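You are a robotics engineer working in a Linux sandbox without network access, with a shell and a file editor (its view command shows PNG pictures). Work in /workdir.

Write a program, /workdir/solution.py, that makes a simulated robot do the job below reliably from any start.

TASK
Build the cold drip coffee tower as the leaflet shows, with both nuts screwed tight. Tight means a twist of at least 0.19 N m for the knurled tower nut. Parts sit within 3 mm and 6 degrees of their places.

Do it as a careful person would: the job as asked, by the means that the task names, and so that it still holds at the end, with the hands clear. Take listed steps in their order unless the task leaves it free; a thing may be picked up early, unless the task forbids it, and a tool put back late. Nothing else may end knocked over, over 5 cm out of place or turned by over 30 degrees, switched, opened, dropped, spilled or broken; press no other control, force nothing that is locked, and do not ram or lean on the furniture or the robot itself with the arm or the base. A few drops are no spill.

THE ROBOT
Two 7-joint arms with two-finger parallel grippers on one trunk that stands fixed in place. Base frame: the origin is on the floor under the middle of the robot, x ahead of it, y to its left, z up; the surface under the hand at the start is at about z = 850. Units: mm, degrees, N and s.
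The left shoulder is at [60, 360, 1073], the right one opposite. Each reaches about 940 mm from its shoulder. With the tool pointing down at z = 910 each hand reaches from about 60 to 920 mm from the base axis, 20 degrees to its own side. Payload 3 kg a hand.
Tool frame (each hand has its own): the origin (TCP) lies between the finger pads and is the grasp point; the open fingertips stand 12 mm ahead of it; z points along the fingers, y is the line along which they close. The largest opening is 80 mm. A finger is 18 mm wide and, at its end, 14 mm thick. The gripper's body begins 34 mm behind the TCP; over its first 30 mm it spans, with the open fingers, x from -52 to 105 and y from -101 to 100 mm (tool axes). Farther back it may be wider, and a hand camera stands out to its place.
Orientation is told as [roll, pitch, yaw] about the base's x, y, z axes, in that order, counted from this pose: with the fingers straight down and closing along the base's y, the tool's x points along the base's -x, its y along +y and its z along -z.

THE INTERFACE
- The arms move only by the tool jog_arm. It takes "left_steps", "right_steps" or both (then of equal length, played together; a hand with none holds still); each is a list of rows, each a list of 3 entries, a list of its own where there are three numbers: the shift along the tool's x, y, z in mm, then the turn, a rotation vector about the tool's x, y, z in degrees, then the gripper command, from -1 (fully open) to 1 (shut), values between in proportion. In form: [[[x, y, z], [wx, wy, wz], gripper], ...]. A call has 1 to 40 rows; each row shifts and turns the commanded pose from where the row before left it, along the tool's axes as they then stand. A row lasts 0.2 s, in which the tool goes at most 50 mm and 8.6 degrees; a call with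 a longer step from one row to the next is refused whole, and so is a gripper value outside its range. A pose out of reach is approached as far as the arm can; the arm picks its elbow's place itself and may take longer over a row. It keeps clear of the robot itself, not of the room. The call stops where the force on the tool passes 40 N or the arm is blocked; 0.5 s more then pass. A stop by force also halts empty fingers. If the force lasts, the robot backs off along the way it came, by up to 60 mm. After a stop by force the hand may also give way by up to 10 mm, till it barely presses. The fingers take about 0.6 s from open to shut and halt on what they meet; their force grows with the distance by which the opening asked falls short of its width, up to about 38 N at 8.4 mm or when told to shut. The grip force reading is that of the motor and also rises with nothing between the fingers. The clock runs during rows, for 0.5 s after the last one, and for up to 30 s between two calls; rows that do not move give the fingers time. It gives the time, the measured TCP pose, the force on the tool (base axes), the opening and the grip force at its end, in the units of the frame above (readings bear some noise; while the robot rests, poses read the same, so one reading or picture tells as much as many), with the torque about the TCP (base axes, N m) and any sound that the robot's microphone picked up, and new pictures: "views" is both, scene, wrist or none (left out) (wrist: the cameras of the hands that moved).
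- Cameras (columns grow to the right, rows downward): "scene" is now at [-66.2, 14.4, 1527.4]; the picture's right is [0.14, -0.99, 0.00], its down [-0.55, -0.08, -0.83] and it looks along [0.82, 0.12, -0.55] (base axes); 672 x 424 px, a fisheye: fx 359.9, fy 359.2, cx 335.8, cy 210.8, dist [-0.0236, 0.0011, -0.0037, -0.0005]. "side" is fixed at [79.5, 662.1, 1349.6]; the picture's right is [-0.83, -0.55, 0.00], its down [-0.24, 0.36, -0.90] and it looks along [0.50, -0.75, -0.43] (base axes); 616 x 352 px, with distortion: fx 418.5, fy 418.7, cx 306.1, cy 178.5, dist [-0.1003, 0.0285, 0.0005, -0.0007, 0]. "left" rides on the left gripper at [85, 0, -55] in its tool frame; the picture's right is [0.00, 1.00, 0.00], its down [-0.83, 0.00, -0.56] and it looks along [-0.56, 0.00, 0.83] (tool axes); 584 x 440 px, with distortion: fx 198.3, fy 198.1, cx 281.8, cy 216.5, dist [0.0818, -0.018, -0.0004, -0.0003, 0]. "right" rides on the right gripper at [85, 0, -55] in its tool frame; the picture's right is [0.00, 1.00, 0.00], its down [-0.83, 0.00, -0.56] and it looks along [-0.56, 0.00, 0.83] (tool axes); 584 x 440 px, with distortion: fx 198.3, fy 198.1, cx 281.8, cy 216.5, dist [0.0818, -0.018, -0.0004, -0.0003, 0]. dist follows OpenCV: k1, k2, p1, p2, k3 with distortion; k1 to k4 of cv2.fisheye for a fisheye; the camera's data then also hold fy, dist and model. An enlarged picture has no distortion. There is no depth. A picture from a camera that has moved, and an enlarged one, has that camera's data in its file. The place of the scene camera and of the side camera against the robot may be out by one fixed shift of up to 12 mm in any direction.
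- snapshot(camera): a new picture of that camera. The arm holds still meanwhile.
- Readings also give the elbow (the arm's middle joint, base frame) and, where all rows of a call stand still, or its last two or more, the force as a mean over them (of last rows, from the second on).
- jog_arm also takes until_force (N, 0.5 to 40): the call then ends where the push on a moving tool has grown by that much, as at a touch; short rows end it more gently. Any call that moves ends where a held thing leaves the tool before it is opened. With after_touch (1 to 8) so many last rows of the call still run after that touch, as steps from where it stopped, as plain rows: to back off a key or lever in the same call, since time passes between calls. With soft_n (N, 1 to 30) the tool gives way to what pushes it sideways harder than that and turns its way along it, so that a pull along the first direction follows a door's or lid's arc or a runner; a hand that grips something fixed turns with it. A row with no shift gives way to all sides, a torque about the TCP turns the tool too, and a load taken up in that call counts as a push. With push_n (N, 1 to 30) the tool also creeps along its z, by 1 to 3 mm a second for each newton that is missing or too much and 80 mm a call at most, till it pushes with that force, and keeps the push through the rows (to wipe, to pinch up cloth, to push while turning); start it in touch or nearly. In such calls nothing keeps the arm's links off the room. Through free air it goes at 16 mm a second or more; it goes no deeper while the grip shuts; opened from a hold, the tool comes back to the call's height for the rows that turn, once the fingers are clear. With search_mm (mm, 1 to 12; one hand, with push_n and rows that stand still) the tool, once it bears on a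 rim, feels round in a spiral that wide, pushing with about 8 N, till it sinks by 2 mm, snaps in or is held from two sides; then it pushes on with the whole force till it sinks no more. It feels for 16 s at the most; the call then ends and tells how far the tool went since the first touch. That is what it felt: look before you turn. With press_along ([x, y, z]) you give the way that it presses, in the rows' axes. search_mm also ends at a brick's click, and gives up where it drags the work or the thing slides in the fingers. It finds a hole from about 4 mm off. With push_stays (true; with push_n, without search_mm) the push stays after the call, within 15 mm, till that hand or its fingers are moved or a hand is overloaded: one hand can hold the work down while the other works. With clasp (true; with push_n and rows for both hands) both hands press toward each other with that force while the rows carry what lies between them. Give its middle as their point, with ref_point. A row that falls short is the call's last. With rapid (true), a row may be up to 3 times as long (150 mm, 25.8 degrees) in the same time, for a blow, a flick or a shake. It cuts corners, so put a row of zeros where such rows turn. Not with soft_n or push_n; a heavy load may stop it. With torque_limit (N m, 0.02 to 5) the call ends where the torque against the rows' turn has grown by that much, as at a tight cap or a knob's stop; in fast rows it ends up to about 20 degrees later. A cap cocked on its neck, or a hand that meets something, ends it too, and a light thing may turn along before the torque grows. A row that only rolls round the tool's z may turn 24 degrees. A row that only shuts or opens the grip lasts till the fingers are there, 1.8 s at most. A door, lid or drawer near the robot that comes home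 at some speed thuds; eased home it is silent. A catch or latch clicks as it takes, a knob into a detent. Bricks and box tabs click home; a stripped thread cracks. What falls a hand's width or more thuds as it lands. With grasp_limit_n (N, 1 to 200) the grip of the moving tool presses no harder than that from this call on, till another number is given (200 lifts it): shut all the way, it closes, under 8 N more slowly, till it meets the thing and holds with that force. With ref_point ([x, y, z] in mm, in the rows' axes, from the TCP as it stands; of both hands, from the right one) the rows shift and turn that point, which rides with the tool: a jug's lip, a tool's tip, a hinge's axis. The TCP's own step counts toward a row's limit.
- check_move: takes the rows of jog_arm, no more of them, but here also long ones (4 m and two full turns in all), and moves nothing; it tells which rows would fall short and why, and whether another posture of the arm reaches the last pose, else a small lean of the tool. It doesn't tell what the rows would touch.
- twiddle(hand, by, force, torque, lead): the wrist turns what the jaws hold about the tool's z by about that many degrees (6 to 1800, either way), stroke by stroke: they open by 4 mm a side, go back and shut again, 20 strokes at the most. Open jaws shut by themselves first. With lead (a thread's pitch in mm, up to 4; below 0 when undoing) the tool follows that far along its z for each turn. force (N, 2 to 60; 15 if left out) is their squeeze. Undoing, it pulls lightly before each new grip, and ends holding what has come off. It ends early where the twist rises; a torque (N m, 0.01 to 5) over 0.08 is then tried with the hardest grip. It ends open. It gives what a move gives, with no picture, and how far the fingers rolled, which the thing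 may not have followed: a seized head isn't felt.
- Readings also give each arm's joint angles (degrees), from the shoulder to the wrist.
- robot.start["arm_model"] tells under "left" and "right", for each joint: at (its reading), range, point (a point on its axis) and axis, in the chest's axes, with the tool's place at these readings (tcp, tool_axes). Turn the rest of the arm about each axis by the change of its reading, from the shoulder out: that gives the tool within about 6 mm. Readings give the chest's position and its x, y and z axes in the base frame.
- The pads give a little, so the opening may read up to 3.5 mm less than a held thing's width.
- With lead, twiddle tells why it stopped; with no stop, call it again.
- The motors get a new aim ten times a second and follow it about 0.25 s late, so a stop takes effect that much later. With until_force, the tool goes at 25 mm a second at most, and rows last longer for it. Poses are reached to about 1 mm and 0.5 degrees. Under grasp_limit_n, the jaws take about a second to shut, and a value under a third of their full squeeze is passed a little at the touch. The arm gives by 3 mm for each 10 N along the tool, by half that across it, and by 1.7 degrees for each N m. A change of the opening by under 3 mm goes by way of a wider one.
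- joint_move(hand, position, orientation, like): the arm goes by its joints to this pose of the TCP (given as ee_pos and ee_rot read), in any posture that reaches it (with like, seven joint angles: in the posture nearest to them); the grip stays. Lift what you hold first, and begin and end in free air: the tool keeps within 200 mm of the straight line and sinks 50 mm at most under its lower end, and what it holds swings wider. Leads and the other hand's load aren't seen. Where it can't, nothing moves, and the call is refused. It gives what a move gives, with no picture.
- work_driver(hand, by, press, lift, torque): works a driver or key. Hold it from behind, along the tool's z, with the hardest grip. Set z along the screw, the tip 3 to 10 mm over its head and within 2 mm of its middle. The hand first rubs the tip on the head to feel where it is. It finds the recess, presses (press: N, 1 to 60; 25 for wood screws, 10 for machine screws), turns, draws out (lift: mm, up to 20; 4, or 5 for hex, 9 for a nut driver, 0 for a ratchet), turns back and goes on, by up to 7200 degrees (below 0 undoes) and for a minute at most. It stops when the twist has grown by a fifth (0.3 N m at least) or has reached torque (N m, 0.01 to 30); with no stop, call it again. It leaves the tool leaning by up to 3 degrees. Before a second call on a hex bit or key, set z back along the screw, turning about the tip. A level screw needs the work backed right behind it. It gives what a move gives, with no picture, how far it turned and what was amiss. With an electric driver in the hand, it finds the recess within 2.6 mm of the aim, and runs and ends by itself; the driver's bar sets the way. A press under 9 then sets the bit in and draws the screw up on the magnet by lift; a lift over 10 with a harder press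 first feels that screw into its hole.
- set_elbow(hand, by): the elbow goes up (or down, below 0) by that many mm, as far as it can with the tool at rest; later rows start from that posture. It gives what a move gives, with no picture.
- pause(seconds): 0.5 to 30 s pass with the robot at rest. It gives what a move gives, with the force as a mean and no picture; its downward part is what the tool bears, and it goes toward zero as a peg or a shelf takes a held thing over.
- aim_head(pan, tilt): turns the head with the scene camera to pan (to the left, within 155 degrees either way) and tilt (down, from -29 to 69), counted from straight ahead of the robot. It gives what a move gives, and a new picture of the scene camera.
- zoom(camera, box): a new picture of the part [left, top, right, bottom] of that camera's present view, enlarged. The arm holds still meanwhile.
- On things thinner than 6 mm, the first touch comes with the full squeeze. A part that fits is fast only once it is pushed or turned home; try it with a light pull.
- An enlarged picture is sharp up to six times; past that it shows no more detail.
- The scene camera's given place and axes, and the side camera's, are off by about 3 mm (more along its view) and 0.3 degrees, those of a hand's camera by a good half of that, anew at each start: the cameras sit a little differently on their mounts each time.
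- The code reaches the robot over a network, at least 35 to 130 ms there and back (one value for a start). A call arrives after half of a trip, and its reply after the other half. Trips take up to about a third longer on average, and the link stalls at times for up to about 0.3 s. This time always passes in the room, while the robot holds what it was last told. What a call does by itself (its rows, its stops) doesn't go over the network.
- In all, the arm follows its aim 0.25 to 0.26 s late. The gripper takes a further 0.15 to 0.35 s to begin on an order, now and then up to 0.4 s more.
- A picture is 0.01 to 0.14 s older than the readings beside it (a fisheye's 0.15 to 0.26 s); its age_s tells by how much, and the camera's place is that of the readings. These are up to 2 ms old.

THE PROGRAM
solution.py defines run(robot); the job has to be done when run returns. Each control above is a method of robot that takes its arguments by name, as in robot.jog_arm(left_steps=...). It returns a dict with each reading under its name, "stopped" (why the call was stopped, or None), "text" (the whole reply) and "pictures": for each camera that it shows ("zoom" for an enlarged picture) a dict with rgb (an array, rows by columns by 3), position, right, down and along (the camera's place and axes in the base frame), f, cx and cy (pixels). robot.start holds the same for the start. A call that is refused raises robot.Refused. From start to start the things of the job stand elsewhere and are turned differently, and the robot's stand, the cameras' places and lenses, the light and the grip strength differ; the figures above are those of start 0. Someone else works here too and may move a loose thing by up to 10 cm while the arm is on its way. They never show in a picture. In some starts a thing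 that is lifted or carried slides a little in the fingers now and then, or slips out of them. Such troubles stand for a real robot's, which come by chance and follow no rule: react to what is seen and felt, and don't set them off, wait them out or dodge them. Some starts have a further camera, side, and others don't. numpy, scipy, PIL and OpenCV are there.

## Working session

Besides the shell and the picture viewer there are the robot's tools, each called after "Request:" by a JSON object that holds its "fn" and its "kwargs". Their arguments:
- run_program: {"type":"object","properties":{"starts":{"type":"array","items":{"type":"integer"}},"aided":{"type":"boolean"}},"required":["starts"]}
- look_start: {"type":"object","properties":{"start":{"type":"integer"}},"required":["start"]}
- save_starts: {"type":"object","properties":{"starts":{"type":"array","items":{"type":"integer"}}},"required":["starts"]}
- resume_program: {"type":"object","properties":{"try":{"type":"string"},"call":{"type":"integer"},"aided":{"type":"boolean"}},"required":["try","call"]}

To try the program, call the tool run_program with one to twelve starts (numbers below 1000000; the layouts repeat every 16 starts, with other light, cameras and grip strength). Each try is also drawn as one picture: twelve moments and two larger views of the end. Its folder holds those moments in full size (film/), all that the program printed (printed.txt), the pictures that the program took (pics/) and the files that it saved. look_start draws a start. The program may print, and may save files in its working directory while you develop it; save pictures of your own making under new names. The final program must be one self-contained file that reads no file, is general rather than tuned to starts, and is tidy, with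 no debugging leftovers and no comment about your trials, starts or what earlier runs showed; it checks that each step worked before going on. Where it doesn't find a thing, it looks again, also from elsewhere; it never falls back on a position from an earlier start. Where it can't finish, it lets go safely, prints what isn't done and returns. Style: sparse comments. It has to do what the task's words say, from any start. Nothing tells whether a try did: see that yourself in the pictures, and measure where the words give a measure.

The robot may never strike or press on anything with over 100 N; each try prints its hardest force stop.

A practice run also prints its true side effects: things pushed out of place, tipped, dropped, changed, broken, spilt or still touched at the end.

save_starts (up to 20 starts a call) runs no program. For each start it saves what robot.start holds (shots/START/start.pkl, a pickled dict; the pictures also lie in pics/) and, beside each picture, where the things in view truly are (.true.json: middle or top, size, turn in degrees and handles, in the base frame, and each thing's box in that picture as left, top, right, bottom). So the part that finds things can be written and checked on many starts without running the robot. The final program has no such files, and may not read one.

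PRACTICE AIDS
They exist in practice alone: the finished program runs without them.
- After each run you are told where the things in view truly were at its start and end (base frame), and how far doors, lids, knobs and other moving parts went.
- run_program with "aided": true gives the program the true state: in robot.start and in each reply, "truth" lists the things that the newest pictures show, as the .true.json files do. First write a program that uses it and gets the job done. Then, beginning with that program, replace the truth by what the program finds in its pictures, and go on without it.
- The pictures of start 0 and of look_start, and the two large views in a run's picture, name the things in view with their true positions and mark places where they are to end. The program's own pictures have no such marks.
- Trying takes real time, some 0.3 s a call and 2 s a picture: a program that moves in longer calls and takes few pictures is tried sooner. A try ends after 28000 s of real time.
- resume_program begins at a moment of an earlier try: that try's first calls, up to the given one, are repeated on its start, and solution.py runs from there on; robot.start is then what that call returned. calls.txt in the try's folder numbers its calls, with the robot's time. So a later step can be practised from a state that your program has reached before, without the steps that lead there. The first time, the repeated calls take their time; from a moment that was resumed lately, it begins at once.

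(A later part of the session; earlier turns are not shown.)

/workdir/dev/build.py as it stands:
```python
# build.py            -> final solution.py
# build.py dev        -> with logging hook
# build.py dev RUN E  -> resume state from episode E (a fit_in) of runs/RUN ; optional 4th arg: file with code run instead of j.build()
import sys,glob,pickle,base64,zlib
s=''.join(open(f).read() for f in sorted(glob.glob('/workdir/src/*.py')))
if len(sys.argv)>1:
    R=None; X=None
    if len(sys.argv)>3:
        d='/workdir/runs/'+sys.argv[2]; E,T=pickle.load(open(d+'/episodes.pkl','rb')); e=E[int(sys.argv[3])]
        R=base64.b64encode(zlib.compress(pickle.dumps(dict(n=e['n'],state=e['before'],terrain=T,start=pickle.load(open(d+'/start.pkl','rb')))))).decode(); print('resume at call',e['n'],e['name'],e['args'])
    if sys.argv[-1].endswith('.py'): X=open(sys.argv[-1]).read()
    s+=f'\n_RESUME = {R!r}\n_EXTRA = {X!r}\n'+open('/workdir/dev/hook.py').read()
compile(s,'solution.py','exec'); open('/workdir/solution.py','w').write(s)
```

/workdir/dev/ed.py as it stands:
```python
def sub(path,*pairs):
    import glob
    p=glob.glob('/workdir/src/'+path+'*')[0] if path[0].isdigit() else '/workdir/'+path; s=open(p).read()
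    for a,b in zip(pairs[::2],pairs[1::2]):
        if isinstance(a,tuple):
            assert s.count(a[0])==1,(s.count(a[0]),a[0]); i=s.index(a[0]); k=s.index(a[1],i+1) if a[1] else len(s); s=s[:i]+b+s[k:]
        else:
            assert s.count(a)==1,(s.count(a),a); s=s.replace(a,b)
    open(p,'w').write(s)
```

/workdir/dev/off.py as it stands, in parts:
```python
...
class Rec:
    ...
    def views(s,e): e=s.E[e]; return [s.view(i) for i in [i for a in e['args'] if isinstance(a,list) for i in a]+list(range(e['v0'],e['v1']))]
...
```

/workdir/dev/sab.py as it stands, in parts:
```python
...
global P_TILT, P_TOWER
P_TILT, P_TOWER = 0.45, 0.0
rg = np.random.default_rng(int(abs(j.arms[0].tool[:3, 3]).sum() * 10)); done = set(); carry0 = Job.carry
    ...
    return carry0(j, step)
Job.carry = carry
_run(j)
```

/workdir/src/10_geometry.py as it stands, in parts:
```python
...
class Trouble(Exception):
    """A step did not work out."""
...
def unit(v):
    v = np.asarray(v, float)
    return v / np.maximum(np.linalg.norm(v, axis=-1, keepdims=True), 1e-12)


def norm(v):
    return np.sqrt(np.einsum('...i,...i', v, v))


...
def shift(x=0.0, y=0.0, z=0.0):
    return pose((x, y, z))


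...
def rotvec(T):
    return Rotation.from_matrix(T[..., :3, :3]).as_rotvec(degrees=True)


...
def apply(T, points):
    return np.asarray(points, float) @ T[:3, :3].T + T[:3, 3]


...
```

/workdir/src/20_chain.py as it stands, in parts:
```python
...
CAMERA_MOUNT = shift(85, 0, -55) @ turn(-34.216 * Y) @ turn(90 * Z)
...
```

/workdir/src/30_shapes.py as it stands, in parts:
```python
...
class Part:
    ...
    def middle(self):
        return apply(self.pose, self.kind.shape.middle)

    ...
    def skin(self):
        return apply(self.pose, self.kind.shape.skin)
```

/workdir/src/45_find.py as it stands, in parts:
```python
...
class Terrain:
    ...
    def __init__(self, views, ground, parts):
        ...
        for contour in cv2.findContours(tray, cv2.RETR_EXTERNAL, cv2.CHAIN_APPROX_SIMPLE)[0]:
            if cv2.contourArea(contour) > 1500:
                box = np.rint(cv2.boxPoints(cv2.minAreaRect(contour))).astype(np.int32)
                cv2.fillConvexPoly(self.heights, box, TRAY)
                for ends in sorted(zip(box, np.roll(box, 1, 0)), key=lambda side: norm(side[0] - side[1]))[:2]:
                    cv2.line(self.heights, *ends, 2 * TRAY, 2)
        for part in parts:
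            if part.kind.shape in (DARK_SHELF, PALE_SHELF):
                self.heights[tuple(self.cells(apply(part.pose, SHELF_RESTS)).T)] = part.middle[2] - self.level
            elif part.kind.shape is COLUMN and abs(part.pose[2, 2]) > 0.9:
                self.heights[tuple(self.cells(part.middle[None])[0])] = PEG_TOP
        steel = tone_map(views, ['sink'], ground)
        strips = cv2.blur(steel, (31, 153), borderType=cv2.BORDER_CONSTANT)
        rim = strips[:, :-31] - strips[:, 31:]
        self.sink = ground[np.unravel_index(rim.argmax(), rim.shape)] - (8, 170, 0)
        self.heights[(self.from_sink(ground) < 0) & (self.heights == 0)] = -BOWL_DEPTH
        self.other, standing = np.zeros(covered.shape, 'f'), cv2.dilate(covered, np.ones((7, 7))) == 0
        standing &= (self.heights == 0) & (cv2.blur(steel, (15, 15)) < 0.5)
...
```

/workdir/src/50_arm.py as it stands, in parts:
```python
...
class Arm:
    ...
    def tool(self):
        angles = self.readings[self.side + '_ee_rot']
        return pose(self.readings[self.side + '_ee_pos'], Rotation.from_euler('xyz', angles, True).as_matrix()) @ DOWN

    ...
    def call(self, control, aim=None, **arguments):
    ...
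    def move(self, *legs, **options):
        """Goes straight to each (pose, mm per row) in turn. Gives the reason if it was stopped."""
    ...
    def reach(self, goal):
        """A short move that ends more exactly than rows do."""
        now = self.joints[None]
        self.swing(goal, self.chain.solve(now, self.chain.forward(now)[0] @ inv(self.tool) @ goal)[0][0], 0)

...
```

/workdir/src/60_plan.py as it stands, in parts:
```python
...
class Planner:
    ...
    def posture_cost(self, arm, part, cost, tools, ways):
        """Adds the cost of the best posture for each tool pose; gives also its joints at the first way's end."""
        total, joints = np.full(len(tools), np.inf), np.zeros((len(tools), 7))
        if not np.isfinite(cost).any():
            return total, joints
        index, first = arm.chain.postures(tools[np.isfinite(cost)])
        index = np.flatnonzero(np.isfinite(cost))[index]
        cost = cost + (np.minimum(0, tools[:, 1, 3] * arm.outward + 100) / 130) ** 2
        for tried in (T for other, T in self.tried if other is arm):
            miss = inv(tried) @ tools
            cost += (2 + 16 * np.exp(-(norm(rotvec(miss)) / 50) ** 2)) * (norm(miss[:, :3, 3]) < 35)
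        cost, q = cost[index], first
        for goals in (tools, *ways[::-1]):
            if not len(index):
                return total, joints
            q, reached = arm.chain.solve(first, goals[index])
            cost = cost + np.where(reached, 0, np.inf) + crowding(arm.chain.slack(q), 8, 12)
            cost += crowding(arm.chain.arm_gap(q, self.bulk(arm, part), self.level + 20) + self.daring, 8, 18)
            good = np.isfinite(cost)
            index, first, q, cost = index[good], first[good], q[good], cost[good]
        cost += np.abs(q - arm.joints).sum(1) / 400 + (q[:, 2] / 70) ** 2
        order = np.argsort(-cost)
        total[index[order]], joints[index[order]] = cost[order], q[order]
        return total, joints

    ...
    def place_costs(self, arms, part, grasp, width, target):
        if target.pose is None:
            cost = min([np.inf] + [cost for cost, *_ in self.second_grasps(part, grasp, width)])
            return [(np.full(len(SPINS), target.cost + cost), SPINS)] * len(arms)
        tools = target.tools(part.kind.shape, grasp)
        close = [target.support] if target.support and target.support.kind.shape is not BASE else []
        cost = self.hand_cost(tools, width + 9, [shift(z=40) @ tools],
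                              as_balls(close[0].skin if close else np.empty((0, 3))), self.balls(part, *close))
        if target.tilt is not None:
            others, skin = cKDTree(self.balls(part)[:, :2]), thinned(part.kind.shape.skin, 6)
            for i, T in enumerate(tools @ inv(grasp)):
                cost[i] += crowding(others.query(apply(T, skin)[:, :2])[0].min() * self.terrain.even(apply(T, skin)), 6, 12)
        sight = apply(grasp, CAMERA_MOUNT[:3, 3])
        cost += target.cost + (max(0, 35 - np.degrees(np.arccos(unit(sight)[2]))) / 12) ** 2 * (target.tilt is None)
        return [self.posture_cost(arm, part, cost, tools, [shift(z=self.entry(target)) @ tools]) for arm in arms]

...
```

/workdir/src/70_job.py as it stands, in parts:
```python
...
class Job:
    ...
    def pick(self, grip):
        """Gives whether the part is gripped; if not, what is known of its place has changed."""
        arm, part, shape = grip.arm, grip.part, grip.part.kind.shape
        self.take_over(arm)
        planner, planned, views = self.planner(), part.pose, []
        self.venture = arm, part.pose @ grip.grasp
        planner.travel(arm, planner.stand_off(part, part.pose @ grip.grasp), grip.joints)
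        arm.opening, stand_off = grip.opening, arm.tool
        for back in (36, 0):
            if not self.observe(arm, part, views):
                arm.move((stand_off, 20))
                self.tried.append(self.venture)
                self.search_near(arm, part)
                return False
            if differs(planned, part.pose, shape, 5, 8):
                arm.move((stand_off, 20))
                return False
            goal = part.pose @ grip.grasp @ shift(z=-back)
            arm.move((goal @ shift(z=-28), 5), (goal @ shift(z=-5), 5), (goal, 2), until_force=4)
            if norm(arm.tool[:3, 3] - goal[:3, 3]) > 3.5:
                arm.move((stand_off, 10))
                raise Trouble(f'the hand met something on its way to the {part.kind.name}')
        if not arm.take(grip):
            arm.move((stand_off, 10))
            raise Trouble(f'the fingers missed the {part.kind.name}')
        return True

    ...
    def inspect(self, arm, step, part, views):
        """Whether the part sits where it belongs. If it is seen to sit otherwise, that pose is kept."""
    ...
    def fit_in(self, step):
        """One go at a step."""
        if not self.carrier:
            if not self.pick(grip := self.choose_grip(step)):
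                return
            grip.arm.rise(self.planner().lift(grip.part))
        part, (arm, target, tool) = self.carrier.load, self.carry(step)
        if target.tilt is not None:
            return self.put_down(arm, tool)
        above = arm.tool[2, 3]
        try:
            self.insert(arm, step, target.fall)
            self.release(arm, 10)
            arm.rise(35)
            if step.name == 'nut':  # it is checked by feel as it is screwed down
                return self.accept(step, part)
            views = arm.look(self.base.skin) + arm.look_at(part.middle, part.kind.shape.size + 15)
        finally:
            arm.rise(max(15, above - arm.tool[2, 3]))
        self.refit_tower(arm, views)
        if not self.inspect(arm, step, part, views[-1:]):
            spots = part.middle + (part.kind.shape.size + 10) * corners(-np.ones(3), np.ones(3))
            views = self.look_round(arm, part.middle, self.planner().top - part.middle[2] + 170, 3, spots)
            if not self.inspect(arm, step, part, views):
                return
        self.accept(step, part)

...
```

```bash
cd /workdir; cat > /tmp/e.py <<'E'
exec(open('/workdir/dev/ed.py').read())
sub('70',"""            if norm(arm.tool[:3, 3] - goal[:3, 3]) > 3.5:
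                arm.move((stand_off, 10))""","""            if 1.5 < norm((arm.tool - goal)[:3, 3]) < 8:  # rows stray a little, so a fingertip may have grazed the floor
                arm.reach(goal)
            if norm((arm.tool - goal)[:3, 3]) > 3.5:
                arm.move((stand_off, 10))""",
"        if not self.inspect(arm, step, part, views[-1:]):","        if self.tried or self.detours or not self.inspect(arm, step, part, views[-1:]):")
sub('60',"""            cost += (2 + 16 * np.exp(-(norm(rotvec(miss)) / 50) ** 2)) * (norm(miss[:, :3, 3]) < 35)
""","""            away = norm(miss[:, :3, 3])
            cost += 3 * (away < 120) + 15 * np.exp(-(norm(rotvec(miss)) / 50) ** 2) * (away < 35)
""",
("        sight = apply(grasp, CAMERA_MOUNT","        return [self.posture_cost(arm, part, cost, tools, [shift(z=self.entry"),
'''        else:  # the camera should see the part from its side, and below the fingers
            sight = np.degrees(np.arccos(unit(apply(grasp, CAMERA_MOUNT[:3, 3]))[2]))
            cost += (max(0, 35 - sight) / 12) ** 2 + 70 * (part.kind.shape.height - grasp[2, 3] > 65)
        cost += target.cost
'''))
sub('45',"= part.middle[2] - self.level\n","= part.skin[:, 2].min() + 1 - self.level\n")
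sub('dev/sab.py',"P_TILT, P_TOWER = 0.45, 0.0","P_TILT, P_TOWER = 0.0, 0.0",
"Job.carry = carry\n","""Job.carry = carry
Job.screw = lambda j, step: None
rise0, fell = Arm.rise, set()
def rise(arm, height, j=j, rg=rg, rise0=rise0, fell=fell):
    k = len(j.built)
    if arm.load and arm.opening == 0 and k not in fell:
        fell.add(k)
        if rg.random() < 0.8:
            n, part = int(rg.integers(2, 6)), arm.load; up = arm.tool[2, :3]; side = np.cross(up, rg.normal(size=3)) * rg.uniform(0, 2.5)
            rows = [[(up * d + side * (i > 2)).tolist(), (rg.normal(size=3) * 1.2 * (i > 2)).tolist(), 1 if i < n else max(-1, 1 - (arm.width + 12) / 40)] for i, d in enumerate([4, 4, 4] + [min(22, (height - 12) / 5)] * 5)]
            part.pose, arm.load, arm.lost = shift(z=100) @ arm.tool @ arm.hold, None, part
            arm.call('jog_arm', **{arm.side + '_steps': rows}); raise Trouble(f'TEST DROP {part.kind.name} row {n}')
    return rise0(arm, height)
Arm.rise = rise
""")
E
python3 /tmp/e.py; grep -n -B3 -A12 "if target.tilt is not None:" src/60_plan.py | sed -n 1,30p; cat /tmp/t12a.txt
```

```text
151-        close = [target.support] if target.support and target.support.kind.shape is not BASE else []
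152-        cost = self.hand_cost(tools, width + 9, [shift(z=40) @ tools],
153-                              as_balls(close[0].skin if close else np.empty((0, 3))), self.balls(part, *close))
154:        if target.tilt is not None:
155-            others, skin = cKDTree(self.balls(part)[:, :2]), thinned(part.kind.shape.skin, 6)
156-            for i, T in enumerate(tools @ inv(grasp)):
157-                cost[i] += crowding(others.query(apply(T, skin)[:, :2])[0].min() * self.terrain.even(apply(T, skin)), 6, 12)
158-        sight = apply(grasp, CAMERA_MOUNT[:3, 3])
159-        cost += target.cost + (max(0, 35 - np.degrees(np.arccos(unit(sight)[2]))) / 12) ** 2 * (target.tilt is None)
160-        return [self.posture_cost(arm, part, cost, tools, [shift(z=self.entry(target)) @ tools]) for arm in arms]
161-
162-    def best_grip(self, parts, targets, offsets):
163-        """The cheapest way to take one of the parts such that it can be let go at one of the targets."""
164-        kind, choices = parts[0].kind, []
165-        for part, (rank, (width, height)), pitch in itertools.product(parts, enumerate(kind.grips), range(-165, 181, 15)):
166-            spin, rot = heading(part.pose[2, :3]) * (lean(part.pose) > 8), turn((pitch + offsets[1]) * Y)
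100 39s [705. -25.]
101 35s [652.  55.] car:r10/10c29REST0  File "/tmp/e.py", line 17
    '''))
        ^
SyntaxError: unmatched ')'
```

```bash
cd /workdir; sed -i "s/^'''))$/''')/" /tmp/e.py; python3 /tmp/e.py; grep -n -A9 "if target.tilt is not None:" src/60_plan.py | sed -n 1,12p; sleep 420; cat /tmp/t12a.txt
```

```text
155:        if target.tilt is not None:
156-            others, skin = cKDTree(self.balls(part)[:, :2]), thinned(part.kind.shape.skin, 6)
157-            for i, T in enumerate(tools @ inv(grasp)):
158-                cost[i] += crowding(others.query(apply(T, skin)[:, :2])[0].min() * self.terrain.even(apply(T, skin)), 6, 12)
159-        else:  # the camera should see the part from its side, and below the fingers
160-            sight = np.degrees(np.arccos(unit(apply(grasp, CAMERA_MOUNT[:3, 3]))[2]))
161-            cost += (max(0, 35 - sight) / 12) ** 2 + 70 * (part.kind.shape.height - grasp[2, 3] > 65)
162-        cost += target.cost
163-        return [self.posture_cost(arm, part, cost, tools, [shift(z=self.entry(target)) @ tools]) for arm in arms]
164-
100 39s [705. -25.]
101 35s [652.  55.] car:r10/10c29REST0
102 36s [509. -12.] dar:l20/20c30REST0
103 43s [600.  -4.] fun:r45/45c26
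104 33s [655. -85.]
105 35s [562. -64.]
106 33s [625. -62.]
107 37s [664. -62.]
108 30s [610.  22.] fun:r45/45c31
109 36s [ 487. -148.]
110 28s [628.   8.]
111 36s [509.  68.] dar:l20/20c34REST0
112 43s [550.   0.] dar:l19/10c36REST30
113 45s [656. -11.] fun:( where it was seen) FAIL[815.  16.] (turn20)
```

```bash
cd /workdir; pkill -f t12.py; python3 dev/build.py dev dev/sab.py
```

```text
(no output)
```

Request:
{"fn": "run_program", "kwargs": {"starts": [0,2,5,9,10,11,13,14], "aided": true}}

```text
start 0: the program ran to its end; ended at 1281 s after 902 calls; force stops 0; side effects: none; picture: runs/030_start0/film.png
truly, at the start (base frame, mm): tower base middle [513.0, -92.0, 979.0], turned 20.0 degrees; glass carafe middle [765.0, -240.0, 886.0], turned 10.0 degrees; carafe funnel middle [687.0, -112.0, 858.0], turned -34.0 degrees; brass column middle [695.0, 240.0, 908.0], turned -90.0 degrees; brass column middle [695.0, 190.0, 908.0], turned -90.0 degrees; brass column middle [695.0, 140.0, 908.0], turned -90.0 degrees; brass column middle [695.0, 90.0, 908.0], turned -90.0 degrees; dark shelf middle [615.0, 165.0, 873.0], turned -90.0 degrees; pale shelf middle [525.0, 165.0, 873.0], turned -90.0 degrees; grounds glass middle [574.0, -308.0, 894.0], turned -14.0 degrees; filter disc middle [682.0, -437.0, 874.0], turned -88.0 degrees; drip spreader middle [820.0, -105.0, 858.0], turned -83.0 degrees; drip valve middle [485.0, -253.0, 882.0], turned -180.0 degrees; tank bung middle [465.0, 235.0, 864.0], turned 109.0 degrees; water tank middle [610.0, -224.0, 904.0], turned -45.0 degrees; tank lid middle [566.0, -413.0, 870.0], turned -123.0 degrees
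truly, at the end (base frame, mm): tower base middle [512.0, -92.0, 979.0], turned 19.0 degrees; glass carafe middle [513.0, -92.0, 910.0], turned 149.0 degrees; carafe funnel middle [513.0, -92.0, 947.0], turned 4.0 degrees; brass column middle [571.0, -72.0, 1034.0], turned -121.0 degrees; brass column middle [454.0, -112.0, 1034.0], turned -176.0 degrees; brass column middle [454.0, -113.0, 924.0], turned -71.0 degrees; brass column middle [571.0, -71.0, 924.0], turned -41.0 degrees; dark shelf middle [512.0, -92.0, 979.0], turned -161.0 degrees; pale shelf middle [512.0, -92.0, 1089.0], turned -161.0 degrees; grounds glass middle [511.0, -92.0, 1010.0], turned 36.0 degrees; filter disc middle [510.0, -91.0, 1012.0], turned -53.0 degrees; drip spreader middle [511.0, -91.0, 1047.0], turned -126.0 degrees; drip valve middle [515.0, -99.0, 1094.0], turned 18.0 degrees; tank bung middle [513.0, -92.0, 1110.0], turned 86.0 degrees; water tank middle [513.0, -92.0, 1150.0], turned -25.0 degrees; tank lid middle [512.0, -91.0, 1202.0], turned -74.0 degrees
TEST DROP carafe row 2; trying again
TEST DROP funnel row 3; trying again
TEST DROP grounds glass row 2; trying again
TEST DROP spreader row 4; trying again
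TEST DROP column row 5; trying again
TEST DROP pale shelf row 4; trying again
TEST DROP nut row 4; trying again
TEST DROP valve row 2; trying again
TEST DROP bung row 5; trying again
TEST DROP tank row 3; trying again
TEST DROP lid row 2; trying again
built 17 calls 902 t 1281 pics 281 cpu 130 real 2253 mem ['487', '242']

start 2: the program ran to its end; ended at 678 s after 230 calls; force stops 0; side effects: none; picture: runs/030_start2/film.png
truly, at the start (base frame, mm): tower base middle [713.0, -45.0, 979.0], turned 169.0 degrees; glass carafe middle [593.0, -378.0, 890.0], turned -167.0 degrees; carafe funnel middle [613.0, -258.0, 866.0], turned 81.0 degrees; brass column middle [745.0, 290.0, 908.0], turned -90.0 degrees; brass column middle [745.0, 240.0, 908.0], turned -90.0 degrees; brass column middle [745.0, 190.0, 908.0], turned -90.0 degrees; brass column middle [745.0, 140.0, 908.0], turned -90.0 degrees; dark shelf middle [665.0, 215.0, 873.0], turned -90.0 degrees; pale shelf middle [575.0, 215.0, 873.0], turned -90.0 degrees; grounds glass middle [751.0, -197.0, 894.0], turned -110.0 degrees; filter disc middle [567.0, -51.0, 874.0], turned 136.0 degrees; drip spreader middle [545.0, -132.0, 865.0], turned 142.0 degrees; drip valve middle [477.0, -233.0, 869.0], turned 79.0 degrees; tank bung middle [585.0, 332.0, 861.0], turned -115.0 degrees; water tank middle [733.0, -637.0, 735.0], turned 170.0 degrees; tank lid middle [879.0, -155.0, 863.0], turned -166.0 degrees
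truly, at the end (base frame, mm): tower base middle [713.0, -45.0, 979.0], turned 169.0 degrees; glass carafe middle [666.0, -652.0, 738.0], turned -14.0 degrees; carafe funnel middle [613.0, -258.0, 866.0], turned 81.0 degrees; brass column middle [745.0, 290.0, 908.0], turned -90.0 degrees; brass column middle [745.0, 240.0, 908.0], turned -90.0 degrees; brass column middle [745.0, 190.0, 908.0], turned -90.0 degrees; brass column middle [745.0, 140.0, 908.0], turned -90.0 degrees; dark shelf middle [665.0, 215.0, 873.0], turned -90.0 degrees; pale shelf middle [575.0, 215.0, 873.0], turned -90.0 degrees; grounds glass middle [751.0, -197.0, 894.0], turned -110.0 degrees; filter disc middle [567.0, -51.0, 874.0], turned 136.0 degrees; drip spreader middle [545.0, -132.0, 865.0], turned 142.0 degrees; drip valve middle [477.0, -233.0, 869.0], turned 79.0 degrees; tank bung middle [585.0, 332.0, 861.0], turned -115.0 degrees; water tank middle [734.0, -648.0, 736.0], turned 150.0 degrees; tank lid middle [879.0, -155.0, 863.0], turned -166.0 degrees
TEST DROP carafe row 5; trying again
the hand met something on its way to the carafe; trying again
the hand met something on its way to the carafe; trying again
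the hand met something on its way to the carafe; trying again
the hand met something on its way to the carafe; trying again
the hand met something on its way to the carafe; trying again
the hand met something on its way to the carafe; trying again
the hand met something on its way to the carafe; trying again
the hand met something on its way to the carafe; trying again
the hand met something on its way to the carafe; trying again
the hand met something on its way to the carafe; trying again
the hand met something on its way to the carafe; trying again
the hand met something on its way to the carafe; trying again
STOPPED the carafe could not be built in
built 0 calls 230 t 678 pics 128 cpu 437 real 1357 mem ['503', '308']

start 5: the program ran to its end; ended at 2627 s after 2240 calls; force stops 0; side effects: drip valve on the floor; picture: runs/030_start5/film.png
truly, at the start (base frame, mm): tower base middle [494.0, -106.0, 979.0], turned -89.0 degrees; glass carafe middle [705.0, -363.0, 886.0], turned 102.0 degrees; carafe funnel middle [637.0, -61.0, 858.0], turned 5.0 degrees; brass column middle [589.0, 191.0, 908.0], turned -90.0 degrees; brass column middle [589.0, 141.0, 908.0], turned -90.0 degrees; brass column middle [589.0, 91.0, 908.0], turned -90.0 degrees; brass column middle [589.0, 41.0, 908.0], turned -90.0 degrees; dark shelf middle [509.0, 116.0, 873.0], turned -90.0 degrees; pale shelf middle [419.0, 116.0, 873.0], turned -90.0 degrees; grounds glass middle [502.0, -363.0, 894.0], turned -90.0 degrees; filter disc middle [690.0, -224.0, 874.0], turned -174.0 degrees; drip spreader middle [306.0, -160.0, 858.0], turned 31.0 degrees; drip valve middle [326.0, -281.0, 872.0], turned 140.0 degrees; tank bung middle [386.0, -125.0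, 856.0], turned -172.0 degrees; water tank middle [550.0, -478.0, 896.0], turned 67.0 degrees; tank lid middle [363.0, -438.0, 871.0], turned 42.0 degrees
truly, at the end (base frame, mm): tower base middle [494.0, -106.0, 979.0], turned -89.0 degrees; glass carafe middle [494.0, -105.0, 910.0], turned 132.0 degrees; carafe funnel middle [495.0, -106.0, 947.0], turned -19.0 degrees; brass column middle [494.0, -45.0, 924.0], turned -119.0 degrees; brass column middle [495.0, -168.0, 1034.0], turned -108.0 degrees; brass column middle [493.0, -44.0, 1034.0], turned -174.0 degrees; brass column middle [495.0, -168.0, 924.0], turned -90.0 degrees; dark shelf middle [494.0, -106.0, 979.0], turned 91.0 degrees; pale shelf middle [494.0, -106.0, 1089.0], turned -89.0 degrees; grounds glass middle [494.0, -106.0, 1010.0], turned -75.0 degrees; filter disc middle [494.0, -107.0, 1012.0], turned -128.0 degrees; drip spreader middle [494.0, -106.0, 1047.0], turned 46.0 degrees; drip valve middle [-705.0, -2123.0, 18.0], turned -178.0 degrees; tank bung middle [386.0, -125.0, 856.0], turned -172.0 degrees; water tank middle [550.0, -478.0, 896.0], turned 67.0 degrees; tank lid middle [363.0, -438.0, 871.0], turned 42.0 degrees
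TEST DROP carafe row 2; trying again
TEST DROP funnel row 2; trying again
TEST DROP column row 2; trying again
TEST DROP dark shelf row 5; trying again
TEST DROP grounds glass row 3; trying again
TEST DROP spreader row 4; trying again
TEST DROP column row 3; trying again
TEST DROP column row 4; trying again
the hand met something on its way to the column; trying again
TEST DROP pale shelf row 2; trying again
TEST DROP nut row 5; trying again
TEST DROP nut row 5; trying again
the nut does not go onto its seat; trying again
the nut does not go onto its seat; trying again
the nut does not go onto its seat; trying again
the nut does not go onto its seat; trying again
the nut does not go onto its seat; trying again
TEST DROP valve row 5; trying again
STOPPED the valve could not be built in
built 13 calls 2240 t 2627 pics 915 cpu 750 real 5535 mem ['505', '231']

start 9: the program ran to its end; ended at 1010 s after 534 calls; force stops 0; side effects: none; picture: runs/030_start9/film.png
truly, at the start (base frame, mm): tower base middle [619.0, -17.0, 979.0], turned -95.0 degrees; glass carafe middle [809.0, -16.0, 886.0], turned 44.0 degrees; carafe funnel middle [556.0, -178.0, 866.0], turned 139.0 degrees; brass column middle [745.0, 290.0, 908.0], turned -90.0 degrees; brass column middle [745.0, 240.0, 908.0], turned -90.0 degrees; brass column middle [745.0, 190.0, 908.0], turned -90.0 degrees; brass column middle [745.0, 140.0, 908.0], turned -90.0 degrees; dark shelf middle [665.0, 215.0, 873.0], turned -90.0 degrees; pale shelf middle [575.0, 215.0, 873.0], turned -90.0 degrees; grounds glass middle [919.0, -221.0, 886.0], turned -5.0 degrees; filter disc middle [507.0, -4.0, 874.0], turned 87.0 degrees; drip spreader middle [556.0, -350.0, 866.0], turned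 103.0 degrees; drip valve middle [680.0, -352.0, 868.0], turned -127.0 degrees; tank bung middle [749.0, 68.0, 856.0], turned -124.0 degrees; water tank middle [860.0, -135.0, 896.0], turned 94.0 degrees; tank lid middle [733.0, -188.0, 871.0], turned 151.0 degrees
truly, at the end (base frame, mm): tower base middle [619.0, -17.0, 979.0], turned -95.0 degrees; glass carafe middle [619.0, -17.0, 910.0], turned -36.0 degrees; carafe funnel middle [620.0, -17.0, 947.0], turned -107.0 degrees; brass column middle [734.0, 381.0, 857.0], turned 55.0 degrees; brass column middle [745.0, 240.0, 908.0], turned -90.0 degrees; brass column middle [613.0, -78.0, 924.0], turned 48.0 degrees; brass column middle [624.0, 45.0, 924.0], turned -124.0 degrees; dark shelf middle [619.0, -17.0, 979.0], turned -95.0 degrees; pale shelf middle [575.0, 215.0, 873.0], turned -90.0 degrees; grounds glass middle [619.0, -17.0, 1010.0], turned 20.0 degrees; filter disc middle [539.0, -58.0, 863.0], turned 6.0 degrees; drip spreader middle [556.0, -350.0, 866.0], turned 103.0 degrees; drip valve middle [680.0, -352.0, 868.0], turned -127.0 degrees; tank bung middle [749.0, 68.0, 856.0], turned -124.0 degrees; water tank middle [860.0, -135.0, 896.0], turned 94.0 degrees; tank lid middle [733.0, -188.0, 871.0], turned 151.0 degrees
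the column slipped out of the fingers; trying again
the column slipped out of the fingers; trying again
TEST DROP column row 5; trying again
TEST DROP dark shelf row 5; trying again
TEST DROP grounds glass row 2; trying again
TEST DROP filter row 5; trying again
the filter cannot be gripped where it was seen; trying again
the filter cannot be gripped where it was seen; trying again
the filter cannot be gripped where it was seen; trying again
the filter cannot be gripped where it was seen; trying again
the filter cannot be gripped where it was seen; trying again
the filter cannot be gripped where it was seen; trying again
the filter cannot be gripped where it was seen; trying again
the filter cannot be gripped where it was seen; trying again
the filter cannot be gripped where it was seen; trying again
the filter cannot be gripped where it was seen; trying again
the filter cannot be gripped where it was seen; trying again
the filter cannot be gripped where it was seen; trying again
the filter cannot be gripped where it was seen; trying again
STOPPED the filter could not be built in
built 6 calls 534 t 1010 pics 185 cpu 328 real 1781 mem ['487', '240']

start 10: the program ran to its end; ended at 1947 s after 1182 calls; force stops 0; side effects: none; picture: runs/030_start10/film.png
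truly, at the start (base frame, mm): tower base middle [643.0, 27.0, 979.0], turned -98.0 degrees; glass carafe middle [789.0, 63.0, 886.0], turned -114.0 degrees; carafe funnel middle [797.0, -27.0, 858.0], turned -95.0 degrees; brass column middle [745.0, 340.0, 908.0], turned -90.0 degrees; brass column middle [745.0, 290.0, 908.0], turned -90.0 degrees; brass column middle [745.0, 240.0, 908.0], turned -90.0 degrees; brass column middle [745.0, 190.0, 908.0], turned -90.0 degrees; dark shelf middle [665.0, 265.0, 873.0], turned -90.0 degrees; pale shelf middle [575.0, 265.0, 873.0], turned -90.0 degrees; grounds glass middle [910.0, -122.0, 886.0], turned -176.0 degrees; filter disc middle [517.0, -286.0, 882.0], turned 150.0 degrees; drip spreader middle [510.0, 57.0, 858.0], turned -127.0 degrees; drip valve middle [516.0, -27.0, 865.0], turned -123.0 degrees; tank bung middle [453.0, 279.0, 856.0], turned 175.0 degrees; water tank middle [710.0, -288.0, 904.0], turned -73.0 degrees; tank lid middle [651.0, -158.0, 871.0], turned -151.0 degrees
truly, at the end (base frame, mm): tower base middle [643.0, 28.0, 979.0], turned -98.0 degrees; glass carafe middle [644.0, 27.0, 910.0], turned 79.0 degrees; carafe funnel middle [644.0, 28.0, 947.0], turned 164.0 degrees; brass column middle [635.0, -33.0, 924.0], turned -36.0 degrees; brass column middle [651.0, 89.0, 1034.0], turned -3.0 degrees; brass column middle [652.0, 89.0, 924.0], turned -98.0 degrees; brass column middle [635.0, -34.0, 1034.0], turned -88.0 degrees; dark shelf middle [644.0, 27.0, 979.0], turned -98.0 degrees; pale shelf middle [643.0, 27.0, 1089.0], turned -98.0 degrees; grounds glass middle [644.0, 28.0, 1010.0], turned 124.0 degrees; filter disc middle [644.0, 29.0, 1012.0], turned 173.0 degrees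; drip spreader middle [645.0, 28.0, 1047.0], turned -136.0 degrees; drip valve middle [636.0, 29.0, 1094.0], turned -98.0 degrees; tank bung middle [644.0, 27.0, 1110.0], turned 140.0 degrees; water tank middle [644.0, 27.0, 1150.0], turned -66.0 degrees; tank lid middle [643.0, 27.0, 1202.0], turned 141.0 degrees
TEST DROP carafe row 4; trying again
TEST DROP funnel row 3; trying again
TEST DROP column row 2; trying again
TEST DROP column row 4; trying again
TEST DROP dark shelf row 5; trying again
TEST DROP grounds glass row 4; trying again
the grounds glass cannot be gripped where it was seen; trying again
the grounds glass cannot be gripped where it was seen; trying again
the grounds glass cannot be gripped where it was seen; trying again
the grounds glass cannot be gripped where it was seen; trying again
the grounds glass cannot be gripped where it was seen; trying again
TEST DROP spreader row 5; trying again
TEST DROP column row 4; trying again
TEST DROP column row 4; trying again
TEST DROP pale shelf row 2; trying again
TEST DROP nut row 3; trying again
TEST DROP valve row 5; trying again
TEST DROP bung row 3; trying again
TEST DROP lid row 2; trying again
there is no free way for the left arm; trying again
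built 17 calls 1182 t 1947 pics 364 cpu 461 real 3492 mem ['497', '251']

start 11: the program ran to its end; ended at 2773 s after 1948 calls; force stops 0; side effects: drip valve on the floor; picture: runs/030_start11/film.png
truly, at the start (base frame, mm): tower base middle [653.0, 26.0, 979.0], turned -4.0 degrees; glass carafe middle [510.0, -96.0, 894.0], turned -80.0 degrees; carafe funnel middle [450.0, 26.0, 858.0], turned -150.0 degrees; brass column middle [693.0, 332.0, 908.0], turned -90.0 degrees; brass column middle [693.0, 282.0, 908.0], turned -90.0 degrees; brass column middle [693.0, 232.0, 908.0], turned -90.0 degrees; brass column middle [694.0, 182.0, 908.0], turned -90.0 degrees; dark shelf middle [613.0, 256.0, 873.0], turned -90.0 degrees; pale shelf middle [523.0, 256.0, 873.0], turned -90.0 degrees; grounds glass middle [681.0, -209.0, 894.0], turned -89.0 degrees; filter disc middle [841.0, -75.0, 874.0], turned 142.0 degrees; drip spreader middle [790.0, -318.0, 858.0], turned 104.0 degrees; drip valve middle [449.0, -178.0, 882.0], turned -58.0 degrees; tank bung middle [445.0, 301.0, 864.0], turned -178.0 degrees; water tank middle [833.0, -205.0, 896.0], turned -27.0 degrees; tank lid middle [586.0, -299.0, 871.0], turned 123.0 degrees
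truly, at the end (base frame, mm): tower base middle [653.0, 26.0, 979.0], turned -4.0 degrees; glass carafe middle [654.0, 26.0, 910.0], turned -54.0 degrees; carafe funnel middle [653.0, 26.0, 947.0], turned -140.0 degrees; brass column middle [591.0, 31.0, 1034.0], turned -60.0 degrees; brass column middle [715.0, 21.0, 1034.0], turned 10.0 degrees; brass column middle [591.0, 31.0, 924.0], turned -27.0 degrees; brass column middle [715.0, 22.0, 924.0], turned -19.0 degrees; dark shelf middle [654.0, 26.0, 979.0], turned -4.0 degrees; pale shelf middle [653.0, 26.0, 1089.0], turned 175.0 degrees; grounds glass middle [654.0, 26.0, 1010.0], turned -108.0 degrees; filter disc middle [654.0, 25.0, 1012.0], turned 37.0 degrees; drip spreader middle [655.0, 27.0, 1047.0], turned 105.0 degrees; drip valve middle [-1518.0, 95.0, 13.0], turned -130.0 degrees; tank bung middle [445.0, 301.0, 864.0], turned -178.0 degrees; water tank middle [833.0, -205.0, 896.0], turned -27.0 degrees; tank lid middle [586.0, -299.0, 871.0], turned 123.0 degrees
TEST DROP carafe row 2; trying again
TEST DROP column row 2; trying again
TEST DROP column row 4; trying again
the column slipped out of the fingers; trying again
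TEST DROP dark shelf row 4; trying again
TEST DROP grounds glass row 3; trying again
TEST DROP filter row 5; trying again
TEST DROP spreader row 5; trying again
TEST DROP column row 4; trying again
TEST DROP column row 2; trying again
TEST DROP pale shelf row 2; trying again
TEST DROP valve row 4; trying again
STOPPED the valve could not be built in
built 13 calls 1947 t 2773 pics 1086 cpu 1109 real 5222 mem ['502', '221']

start 13: the program ran to its end; ended at 1485 s after 1086 calls; force stops 0; side effects: none; picture: runs/030_start13/film.png
truly, at the start (base frame, mm): tower base middle [630.0, 38.0, 979.0], turned -151.0 degrees; glass carafe middle [369.0, -57.0, 886.0], turned -92.0 degrees; carafe funnel middle [543.0, -213.0, 866.0], turned -173.0 degrees; brass column middle [637.0, 335.0, 908.0], turned -91.0 degrees; brass column middle [636.0, 285.0, 908.0], turned -91.0 degrees; brass column middle [635.0, 235.0, 908.0], turned -91.0 degrees; brass column middle [633.0, 185.0, 908.0], turned -91.0 degrees; dark shelf middle [555.0, 262.0, 873.0], turned -91.0 degrees; pale shelf middle [465.0, 264.0, 873.0], turned -91.0 degrees; grounds glass middle [746.0, -280.0, 886.0], turned 156.0 degrees; filter disc middle [391.0, 68.0, 874.0], turned 127.0 degrees; drip spreader middle [632.0, -99.0, 866.0], turned -3.0 degrees; drip valve middle [462.0, -119.0, 882.0], turned -148.0 degrees; tank bung middle [476.0, -45.0, 856.0], turned 94.0 degrees; water tank middle [713.0, -186.0, 898.0], turned -27.0 degrees; tank lid middle [510.0, -311.0, 870.0], turned -23.0 degrees
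truly, at the end (base frame, mm): tower base middle [630.0, 39.0, 979.0], turned -151.0 degrees; glass carafe middle [630.0, 39.0, 910.0], turned -107.0 degrees; carafe funnel middle [631.0, 39.0, 947.0], turned 154.0 degrees; brass column middle [575.0, 9.0, 924.0], turned -152.0 degrees; brass column middle [684.0, 69.0, 924.0], turned 6.0 degrees; brass column middle [576.0, 9.0, 1034.0], turned -110.0 degrees; brass column middle [684.0, 69.0, 1034.0], turned -52.0 degrees; dark shelf middle [630.0, 39.0, 979.0], turned -151.0 degrees; pale shelf middle [629.0, 38.0, 1089.0], turned -151.0 degrees; grounds glass middle [630.0, 39.0, 1010.0], turned 155.0 degrees; filter disc middle [629.0, 39.0, 1012.0], turned 170.0 degrees; drip spreader middle [630.0, 40.0, 1047.0], turned -34.0 degrees; drip valve middle [625.0, 45.0, 1094.0], turned -151.0 degrees; tank bung middle [629.0, 38.0, 1110.0], turned 96.0 degrees; water tank middle [628.0, 39.0, 1150.0], turned 91.0 degrees; tank lid middle [628.0, 38.0, 1202.0], turned -3.0 degrees
TEST DROP carafe row 2; trying again
TEST DROP funnel row 5; trying again
TEST DROP column row 3; trying again
TEST DROP dark shelf row 4; trying again
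TEST DROP filter row 2; trying again
TEST DROP spreader row 3; trying again
TEST DROP column row 4; trying again
TEST DROP pale shelf row 2; trying again
TEST DROP nut row 4; trying again
TEST DROP bung row 4; trying again
TEST DROP tank row 5; trying again
TEST DROP lid row 3; trying again
built 17 calls 1084 t 1485 pics 311 cpu 172 real 2871 mem ['511', '237']

start 14: the program ran to its end; ended at 1725 s after 1106 calls; force stops 0; side effects: none; picture: runs/030_start14/film.png
truly, at the start (base frame, mm): tower base middle [669.0, -6.0, 979.0], turned -90.0 degrees; glass carafe middle [815.0, 1.0, 886.0], turned 89.0 degrees; carafe funnel middle [559.0, 23.0, 858.0], turned 100.0 degrees; brass column middle [728.0, 283.0, 908.0], turned -90.0 degrees; brass column middle [728.0, 233.0, 908.0], turned -90.0 degrees; brass column middle [729.0, 183.0, 908.0], turned -90.0 degrees; brass column middle [729.0, 133.0, 908.0], turned -90.0 degrees; dark shelf middle [649.0, 208.0, 873.0], turned -90.0 degrees; pale shelf middle [559.0, 207.0, 873.0], turned -90.0 degrees; grounds glass middle [847.0, -155.0, 886.0], turned -2.0 degrees; filter disc middle [501.0, -131.0, 882.0], turned -130.0 degrees; drip spreader middle [625.0, -174.0, 866.0], turned 36.0 degrees; drip valve middle [494.0, -340.0, 882.0], turned -131.0 degrees; tank bung middle [577.0, -59.0, 856.0], turned -152.0 degrees; water tank middle [513.0, -220.0, 904.0], turned -6.0 degrees; tank lid middle [723.0, -197.0, 871.0], turned 128.0 degrees
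truly, at the end (base frame, mm): tower base middle [668.0, -6.0, 979.0], turned -90.0 degrees; glass carafe middle [669.0, -6.0, 910.0], turned 11.0 degrees; carafe funnel middle [670.0, -5.0, 947.0], turned 132.0 degrees; brass column middle [669.0, -67.0, 924.0], turned -29.0 degrees; brass column middle [669.0, 56.0, 924.0], turned -102.0 degrees; brass column middle [669.0, 56.0, 1034.0], turned -29.0 degrees; brass column middle [668.0, -68.0, 1034.0], turned -134.0 degrees; dark shelf middle [669.0, -6.0, 979.0], turned -90.0 degrees; pale shelf middle [668.0, -6.0, 1089.0], turned -90.0 degrees; grounds glass middle [669.0, -7.0, 1010.0], turned -94.0 degrees; filter disc middle [669.0, -7.0, 1012.0], turned -126.0 degrees; drip spreader middle [669.0, -7.0, 1047.0], turned 51.0 degrees; drip valve middle [660.0, -5.0, 1094.0], turned -91.0 degrees; tank bung middle [668.0, -6.0, 1110.0], turned 140.0 degrees; water tank middle [669.0, -5.0, 1150.0], turned 20.0 degrees; tank lid middle [669.0, -5.0, 1202.0], turned 53.0 degrees
TEST DROP carafe row 2; trying again
TEST DROP funnel row 5; trying again
TEST DROP column row 4; trying again
TEST DROP grounds glass row 4; trying again
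TEST DROP filter row 4; trying again
TEST DROP spreader row 3; trying again
TEST DROP column row 2; trying again
TEST DROP column row 3; trying again
the hand met something on its way to the column; trying again
TEST DROP pale shelf row 3; trying again
TEST DROP nut row 2; trying again
TEST DROP nut row 3; trying again
TEST DROP bung row 5; trying again
TEST DROP tank row 3; trying again
TEST DROP lid row 4; trying again
there is no free way for the left arm; trying again
built 17 calls 1105 t 1725 pics 342 cpu 282 real 3036 mem ['500', '239']
```

```bash
cd /workdir; W=200 dev/lg 030_start2 | sed -n 5,22p; W=260 dev/lg 030_start2 150 160 | grep " \. " | head -8; echo; W=200 dev/lg 030_start5 | grep -v refit_tower | grep -A24 "'step' 12" | head -42
```

```text
 83 125.6 ! fit_in Trouble('TEST DROP carafe row 5')
 94 140.6 < search_near 
 135 170.3 < search_all 
 154 212.5 < search_sink 
 154 212.5 > fit_in E17 ('step' 0 'carafe')
 154 212.5 < choose_grip right part [665.2 -665.2 737.3] lean 89.9 yaw 75.2 grasp [-6.7 -1.8 70.8] lean 105.0 yaw 15.0 tool [686.3 -597.7 744.1] lean 159.0 yaw 78.1 q [-12. 41. -5. 73. -12. 82. 92.]
 156 219.5 < observe True d[0.39 -1.21 0.16] r[-0.25 0.04 0.01] [665.6 -666.4 737.4] lean 90.1 yaw -95.3 TE [-0.5 -0.2 0.7] tilt 91 yaw -16.0
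 158 232.2 ! pick Trouble('the hand met something on its way to the carafe')
 158 232.2 ! fit_in Trouble('the hand met something on its way to the carafe')
 158 232.2 > fit_in E22 ('step' 0 'carafe')
 158 232.2 < choose_grip right part [665.6 -666.4 737.4] lean 90.1 yaw -95.3 grasp [-6.3 -2.3 71.3] lean 115.0 yaw -160.0 tool [687.3 -598.5 743.6] lean 148.3 yaw -96.8 q [-34. 56. 43. 60. -54. 102. -
 161 239.1 < observe True d[-0.43 0.53 0.65] r[-0.99 0.28 0.14] [665.2 -665.9 738.1] lean 91.2 yaw -104.5 TE [0. -0.7 0.7] tilt 91 yaw -16.0
 163 251.4 ! pick Trouble('the hand met something on its way to the carafe')
 163 251.4 ! fit_in Trouble('the hand met something on its way to the carafe')
 163 251.4 > fit_in E27 ('step' 0 'carafe')
 163 251.4 < choose_grip right part [665.2 -665.9 738.1] lean 91.2 yaw -104.5 grasp [-6.3 -2.3 71.3] lean 115.0 yaw -160.0 tool [686.8 -597.8 742.9] lean 147.4 yaw -96.6 q [-34. 56. 43. 61. -54. 102. 
 165 255.7 < observe True d[0.28 -0.35 0.01] r[-0.01 -0. 0.02] [665.5 -666.3 738.1] lean 91.2 yaw -104.3 TE [-0.2 -0.4 0.7] tilt 91 yaw -16.0
 167 268.1 ! pick Trouble('the hand met something on its way to the carafe')
 155 219.5 . joint r 0 [710.8 -583.3 962.8] [-15.6 -14.1 -101.7] F [-0.2 -0.2 0.0] T [0.01 0.03 -0.02] w 30.3 
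 157 227.9 . jog_a r 40 {'uf': 4} [701.6 -590.3 788.5] [-15.6 -14.5 -101.8] F [0.1 -0.5 0.5] T [-0.02 -0.02 0.01] w 73.0 stopped in row 38 (right hand): the force on the tool changed by as much as was asked; the commanded pose now lies on the row's line as far
 158 232.2 . jog_a r 18 [712.2 -582.1 963.0] [-15.7 -14.5 -101.8] F [0.5 0.0 -0.5] T [0.0 -0.01 0.0] w 73.0 
 159 236.7 . joint r 0 [626.3 -529.6 1258.3] [-20.8 22.1 -13.0] F [0.2 0.0 0.0] T [0.0 0.01 -0.03] w 73.0 
 160 239.1 . joint r 0 [720.2 -572.3 956.1] [21.9 23.5 83.3] F [-0.2 0.5 0.7] T [0.02 0.0 -0.02] w 73.0 

 779 1127.6 > fit_in E277 ('step' 12 'nut')
 779 1127.6 < choose_grip left part [436.2 307.8 849.2] lean 0.0 yaw -0.0 grasp [0.8 -0.2 18.9] lean 165.0 yaw 165.0 tool [437. 307.6 868.1] lean 165.0 yaw 165.0 q [9. -6. -0. 144. -2. 57. -5.]
 782 1132.1 < observe True d[-0.11 0.38 0.72] r[0.01 0.02 0.] [436.1 308.2 850.] lean 0.0 yaw -0.0 
 784 1135.2 < observe True d[-0.11 -0.04 0.57] r[0.02 -0.01 0.] [436. 308.1 850.5] lean 0.0 yaw -0.0 
 787 1141.4 ! fit_in Trouble('TEST DROP nut row 5')
 795 1150.1 < search_near 
 795 1150.1 > fit_in E284 ('step' 12 'nut')
 795 1150.1 < choose_grip right part [387. 295.7 850.6] lean 0.0 yaw -0.2 grasp [0. 0. 16.] lean 180.0 yaw -75.0 tool [387. 295.7 866.6] lean 180.0 yaw -75.2 q [37. 47. 38. 77. -29. 66. -27.]
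 799 1159.8 < observe True d[0.32 0.67 -0.44] r[0. -0.02 0.] [387.3 296.4 850.1] lean 0.0 yaw -0.2 
 801 1163.7 < observe True d[0.05 -0.36 0.84] r[-0.04 -0.01 -0.] [387.3 296. 851.] lean 0.0 yaw -0.2 
 807 1174.9 < refit_hold d[-0.67 -0.06 0.81] r[0.05 3.38 0.04] 
 812 1177.9 < refit_hold d[-0.07 -0.02 0.03] r[0.01 -0.07 0.] 
 832 1192.6 < refit_hold d[0.02 0. -0.02] r[-0.02 0.05 0.] 
 874 1224.6 < refit_hold d[0.03 0.04 -0.01] r[-0.01 0.45 -0.] 
 896 1240.9 < refit_hold d[0.03 0.05 -0.01] r[-0.01 0.15 -0.] 
 932 1269.7 ! insert Trouble('the nut does not go onto its seat')
 933 1271.2 ! fit_in Trouble('the nut does not go onto its seat')
 933 1271.2 > fit_in E302 ('step' 12 'nut')
 935 1274.9 < refit_hold d[0.12 -0.04 0.04] r[0.01 0.42 0.] 
 940 1277.9 < refit_hold d[-0. 0. 0.01] r[0. 0.13 -0.] 
 960 1292.6 < refit_hold d[0.01 -0.01 -0.] r[-0.01 0.06 0.] 
 995 1319.0 < refit_hold d[-0.01 -0.01 -0.03] r[-0. -0.03 0.] 
1015 1333.9 < refit_hold d[0. -0.02 0.01] r[0.01 0.04 0.] 
1045 1358.0 ! insert Trouble('the nut does not go onto its seat')
1046 1359.6 ! fit_in Trouble('the nut does not go onto its seat')
1046 1359.6 > fit_in E316 ('step' 12 'nut')
1048 1365.8 < refit_hold d[0.05 -0.05 0.16] r[0.02 0.05 0.] 
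1053 1368.8 < refit_hold d[-0.05 -0.01 0.04] r[0.06 0.06 -0.] 
1074 1384.2 < refit_hold d[0. -0.02 0.01] r[0.08 0.01 -0.] 
1106 1409.2 < refit_hold d[-0.03 -0.01 0.02] r[0.02 -0.03 -0.] 
1126 1423.9 < refit_hold d[-0.01 -0. 0.02] r[0.02 -0.03 -0.] 
1158 1449.7 ! insert Trouble('the nut does not go onto its seat')
1159 1451.2 ! fit_in Trouble('the nut does not go onto its seat')
1159 1451.2 > fit_in E330 ('step' 12 'nut')
1161 1456.1 < refit_hold d[0.13 -0.02 -0.06] r[0.02 0.27 -0.] 
1166 1459.1 < refit_hold d[0.02 0.02 -0.02] r[0.02 0.1 -0.] 
1188 1475.3 < refit_hold d[-0.02 -0.01 0.01] r[0.05 0.01 -0.] 
1222 1501.0 < refit_hold d[-0.01 0. 0.01] r[0.01 -0.04 -0.] 
1242 1515.7 < refit_hold d[-0.04 -0.02 0.04] r[-0. -0.02 0.] 
1272 1540.4 ! insert Trouble('the nut does not go onto its seat')
1273 1542.0 ! fit_in Trouble('the nut does not go onto its seat')
1273 1542.0 > fit_in E344 ('step' 12 'nut')
```

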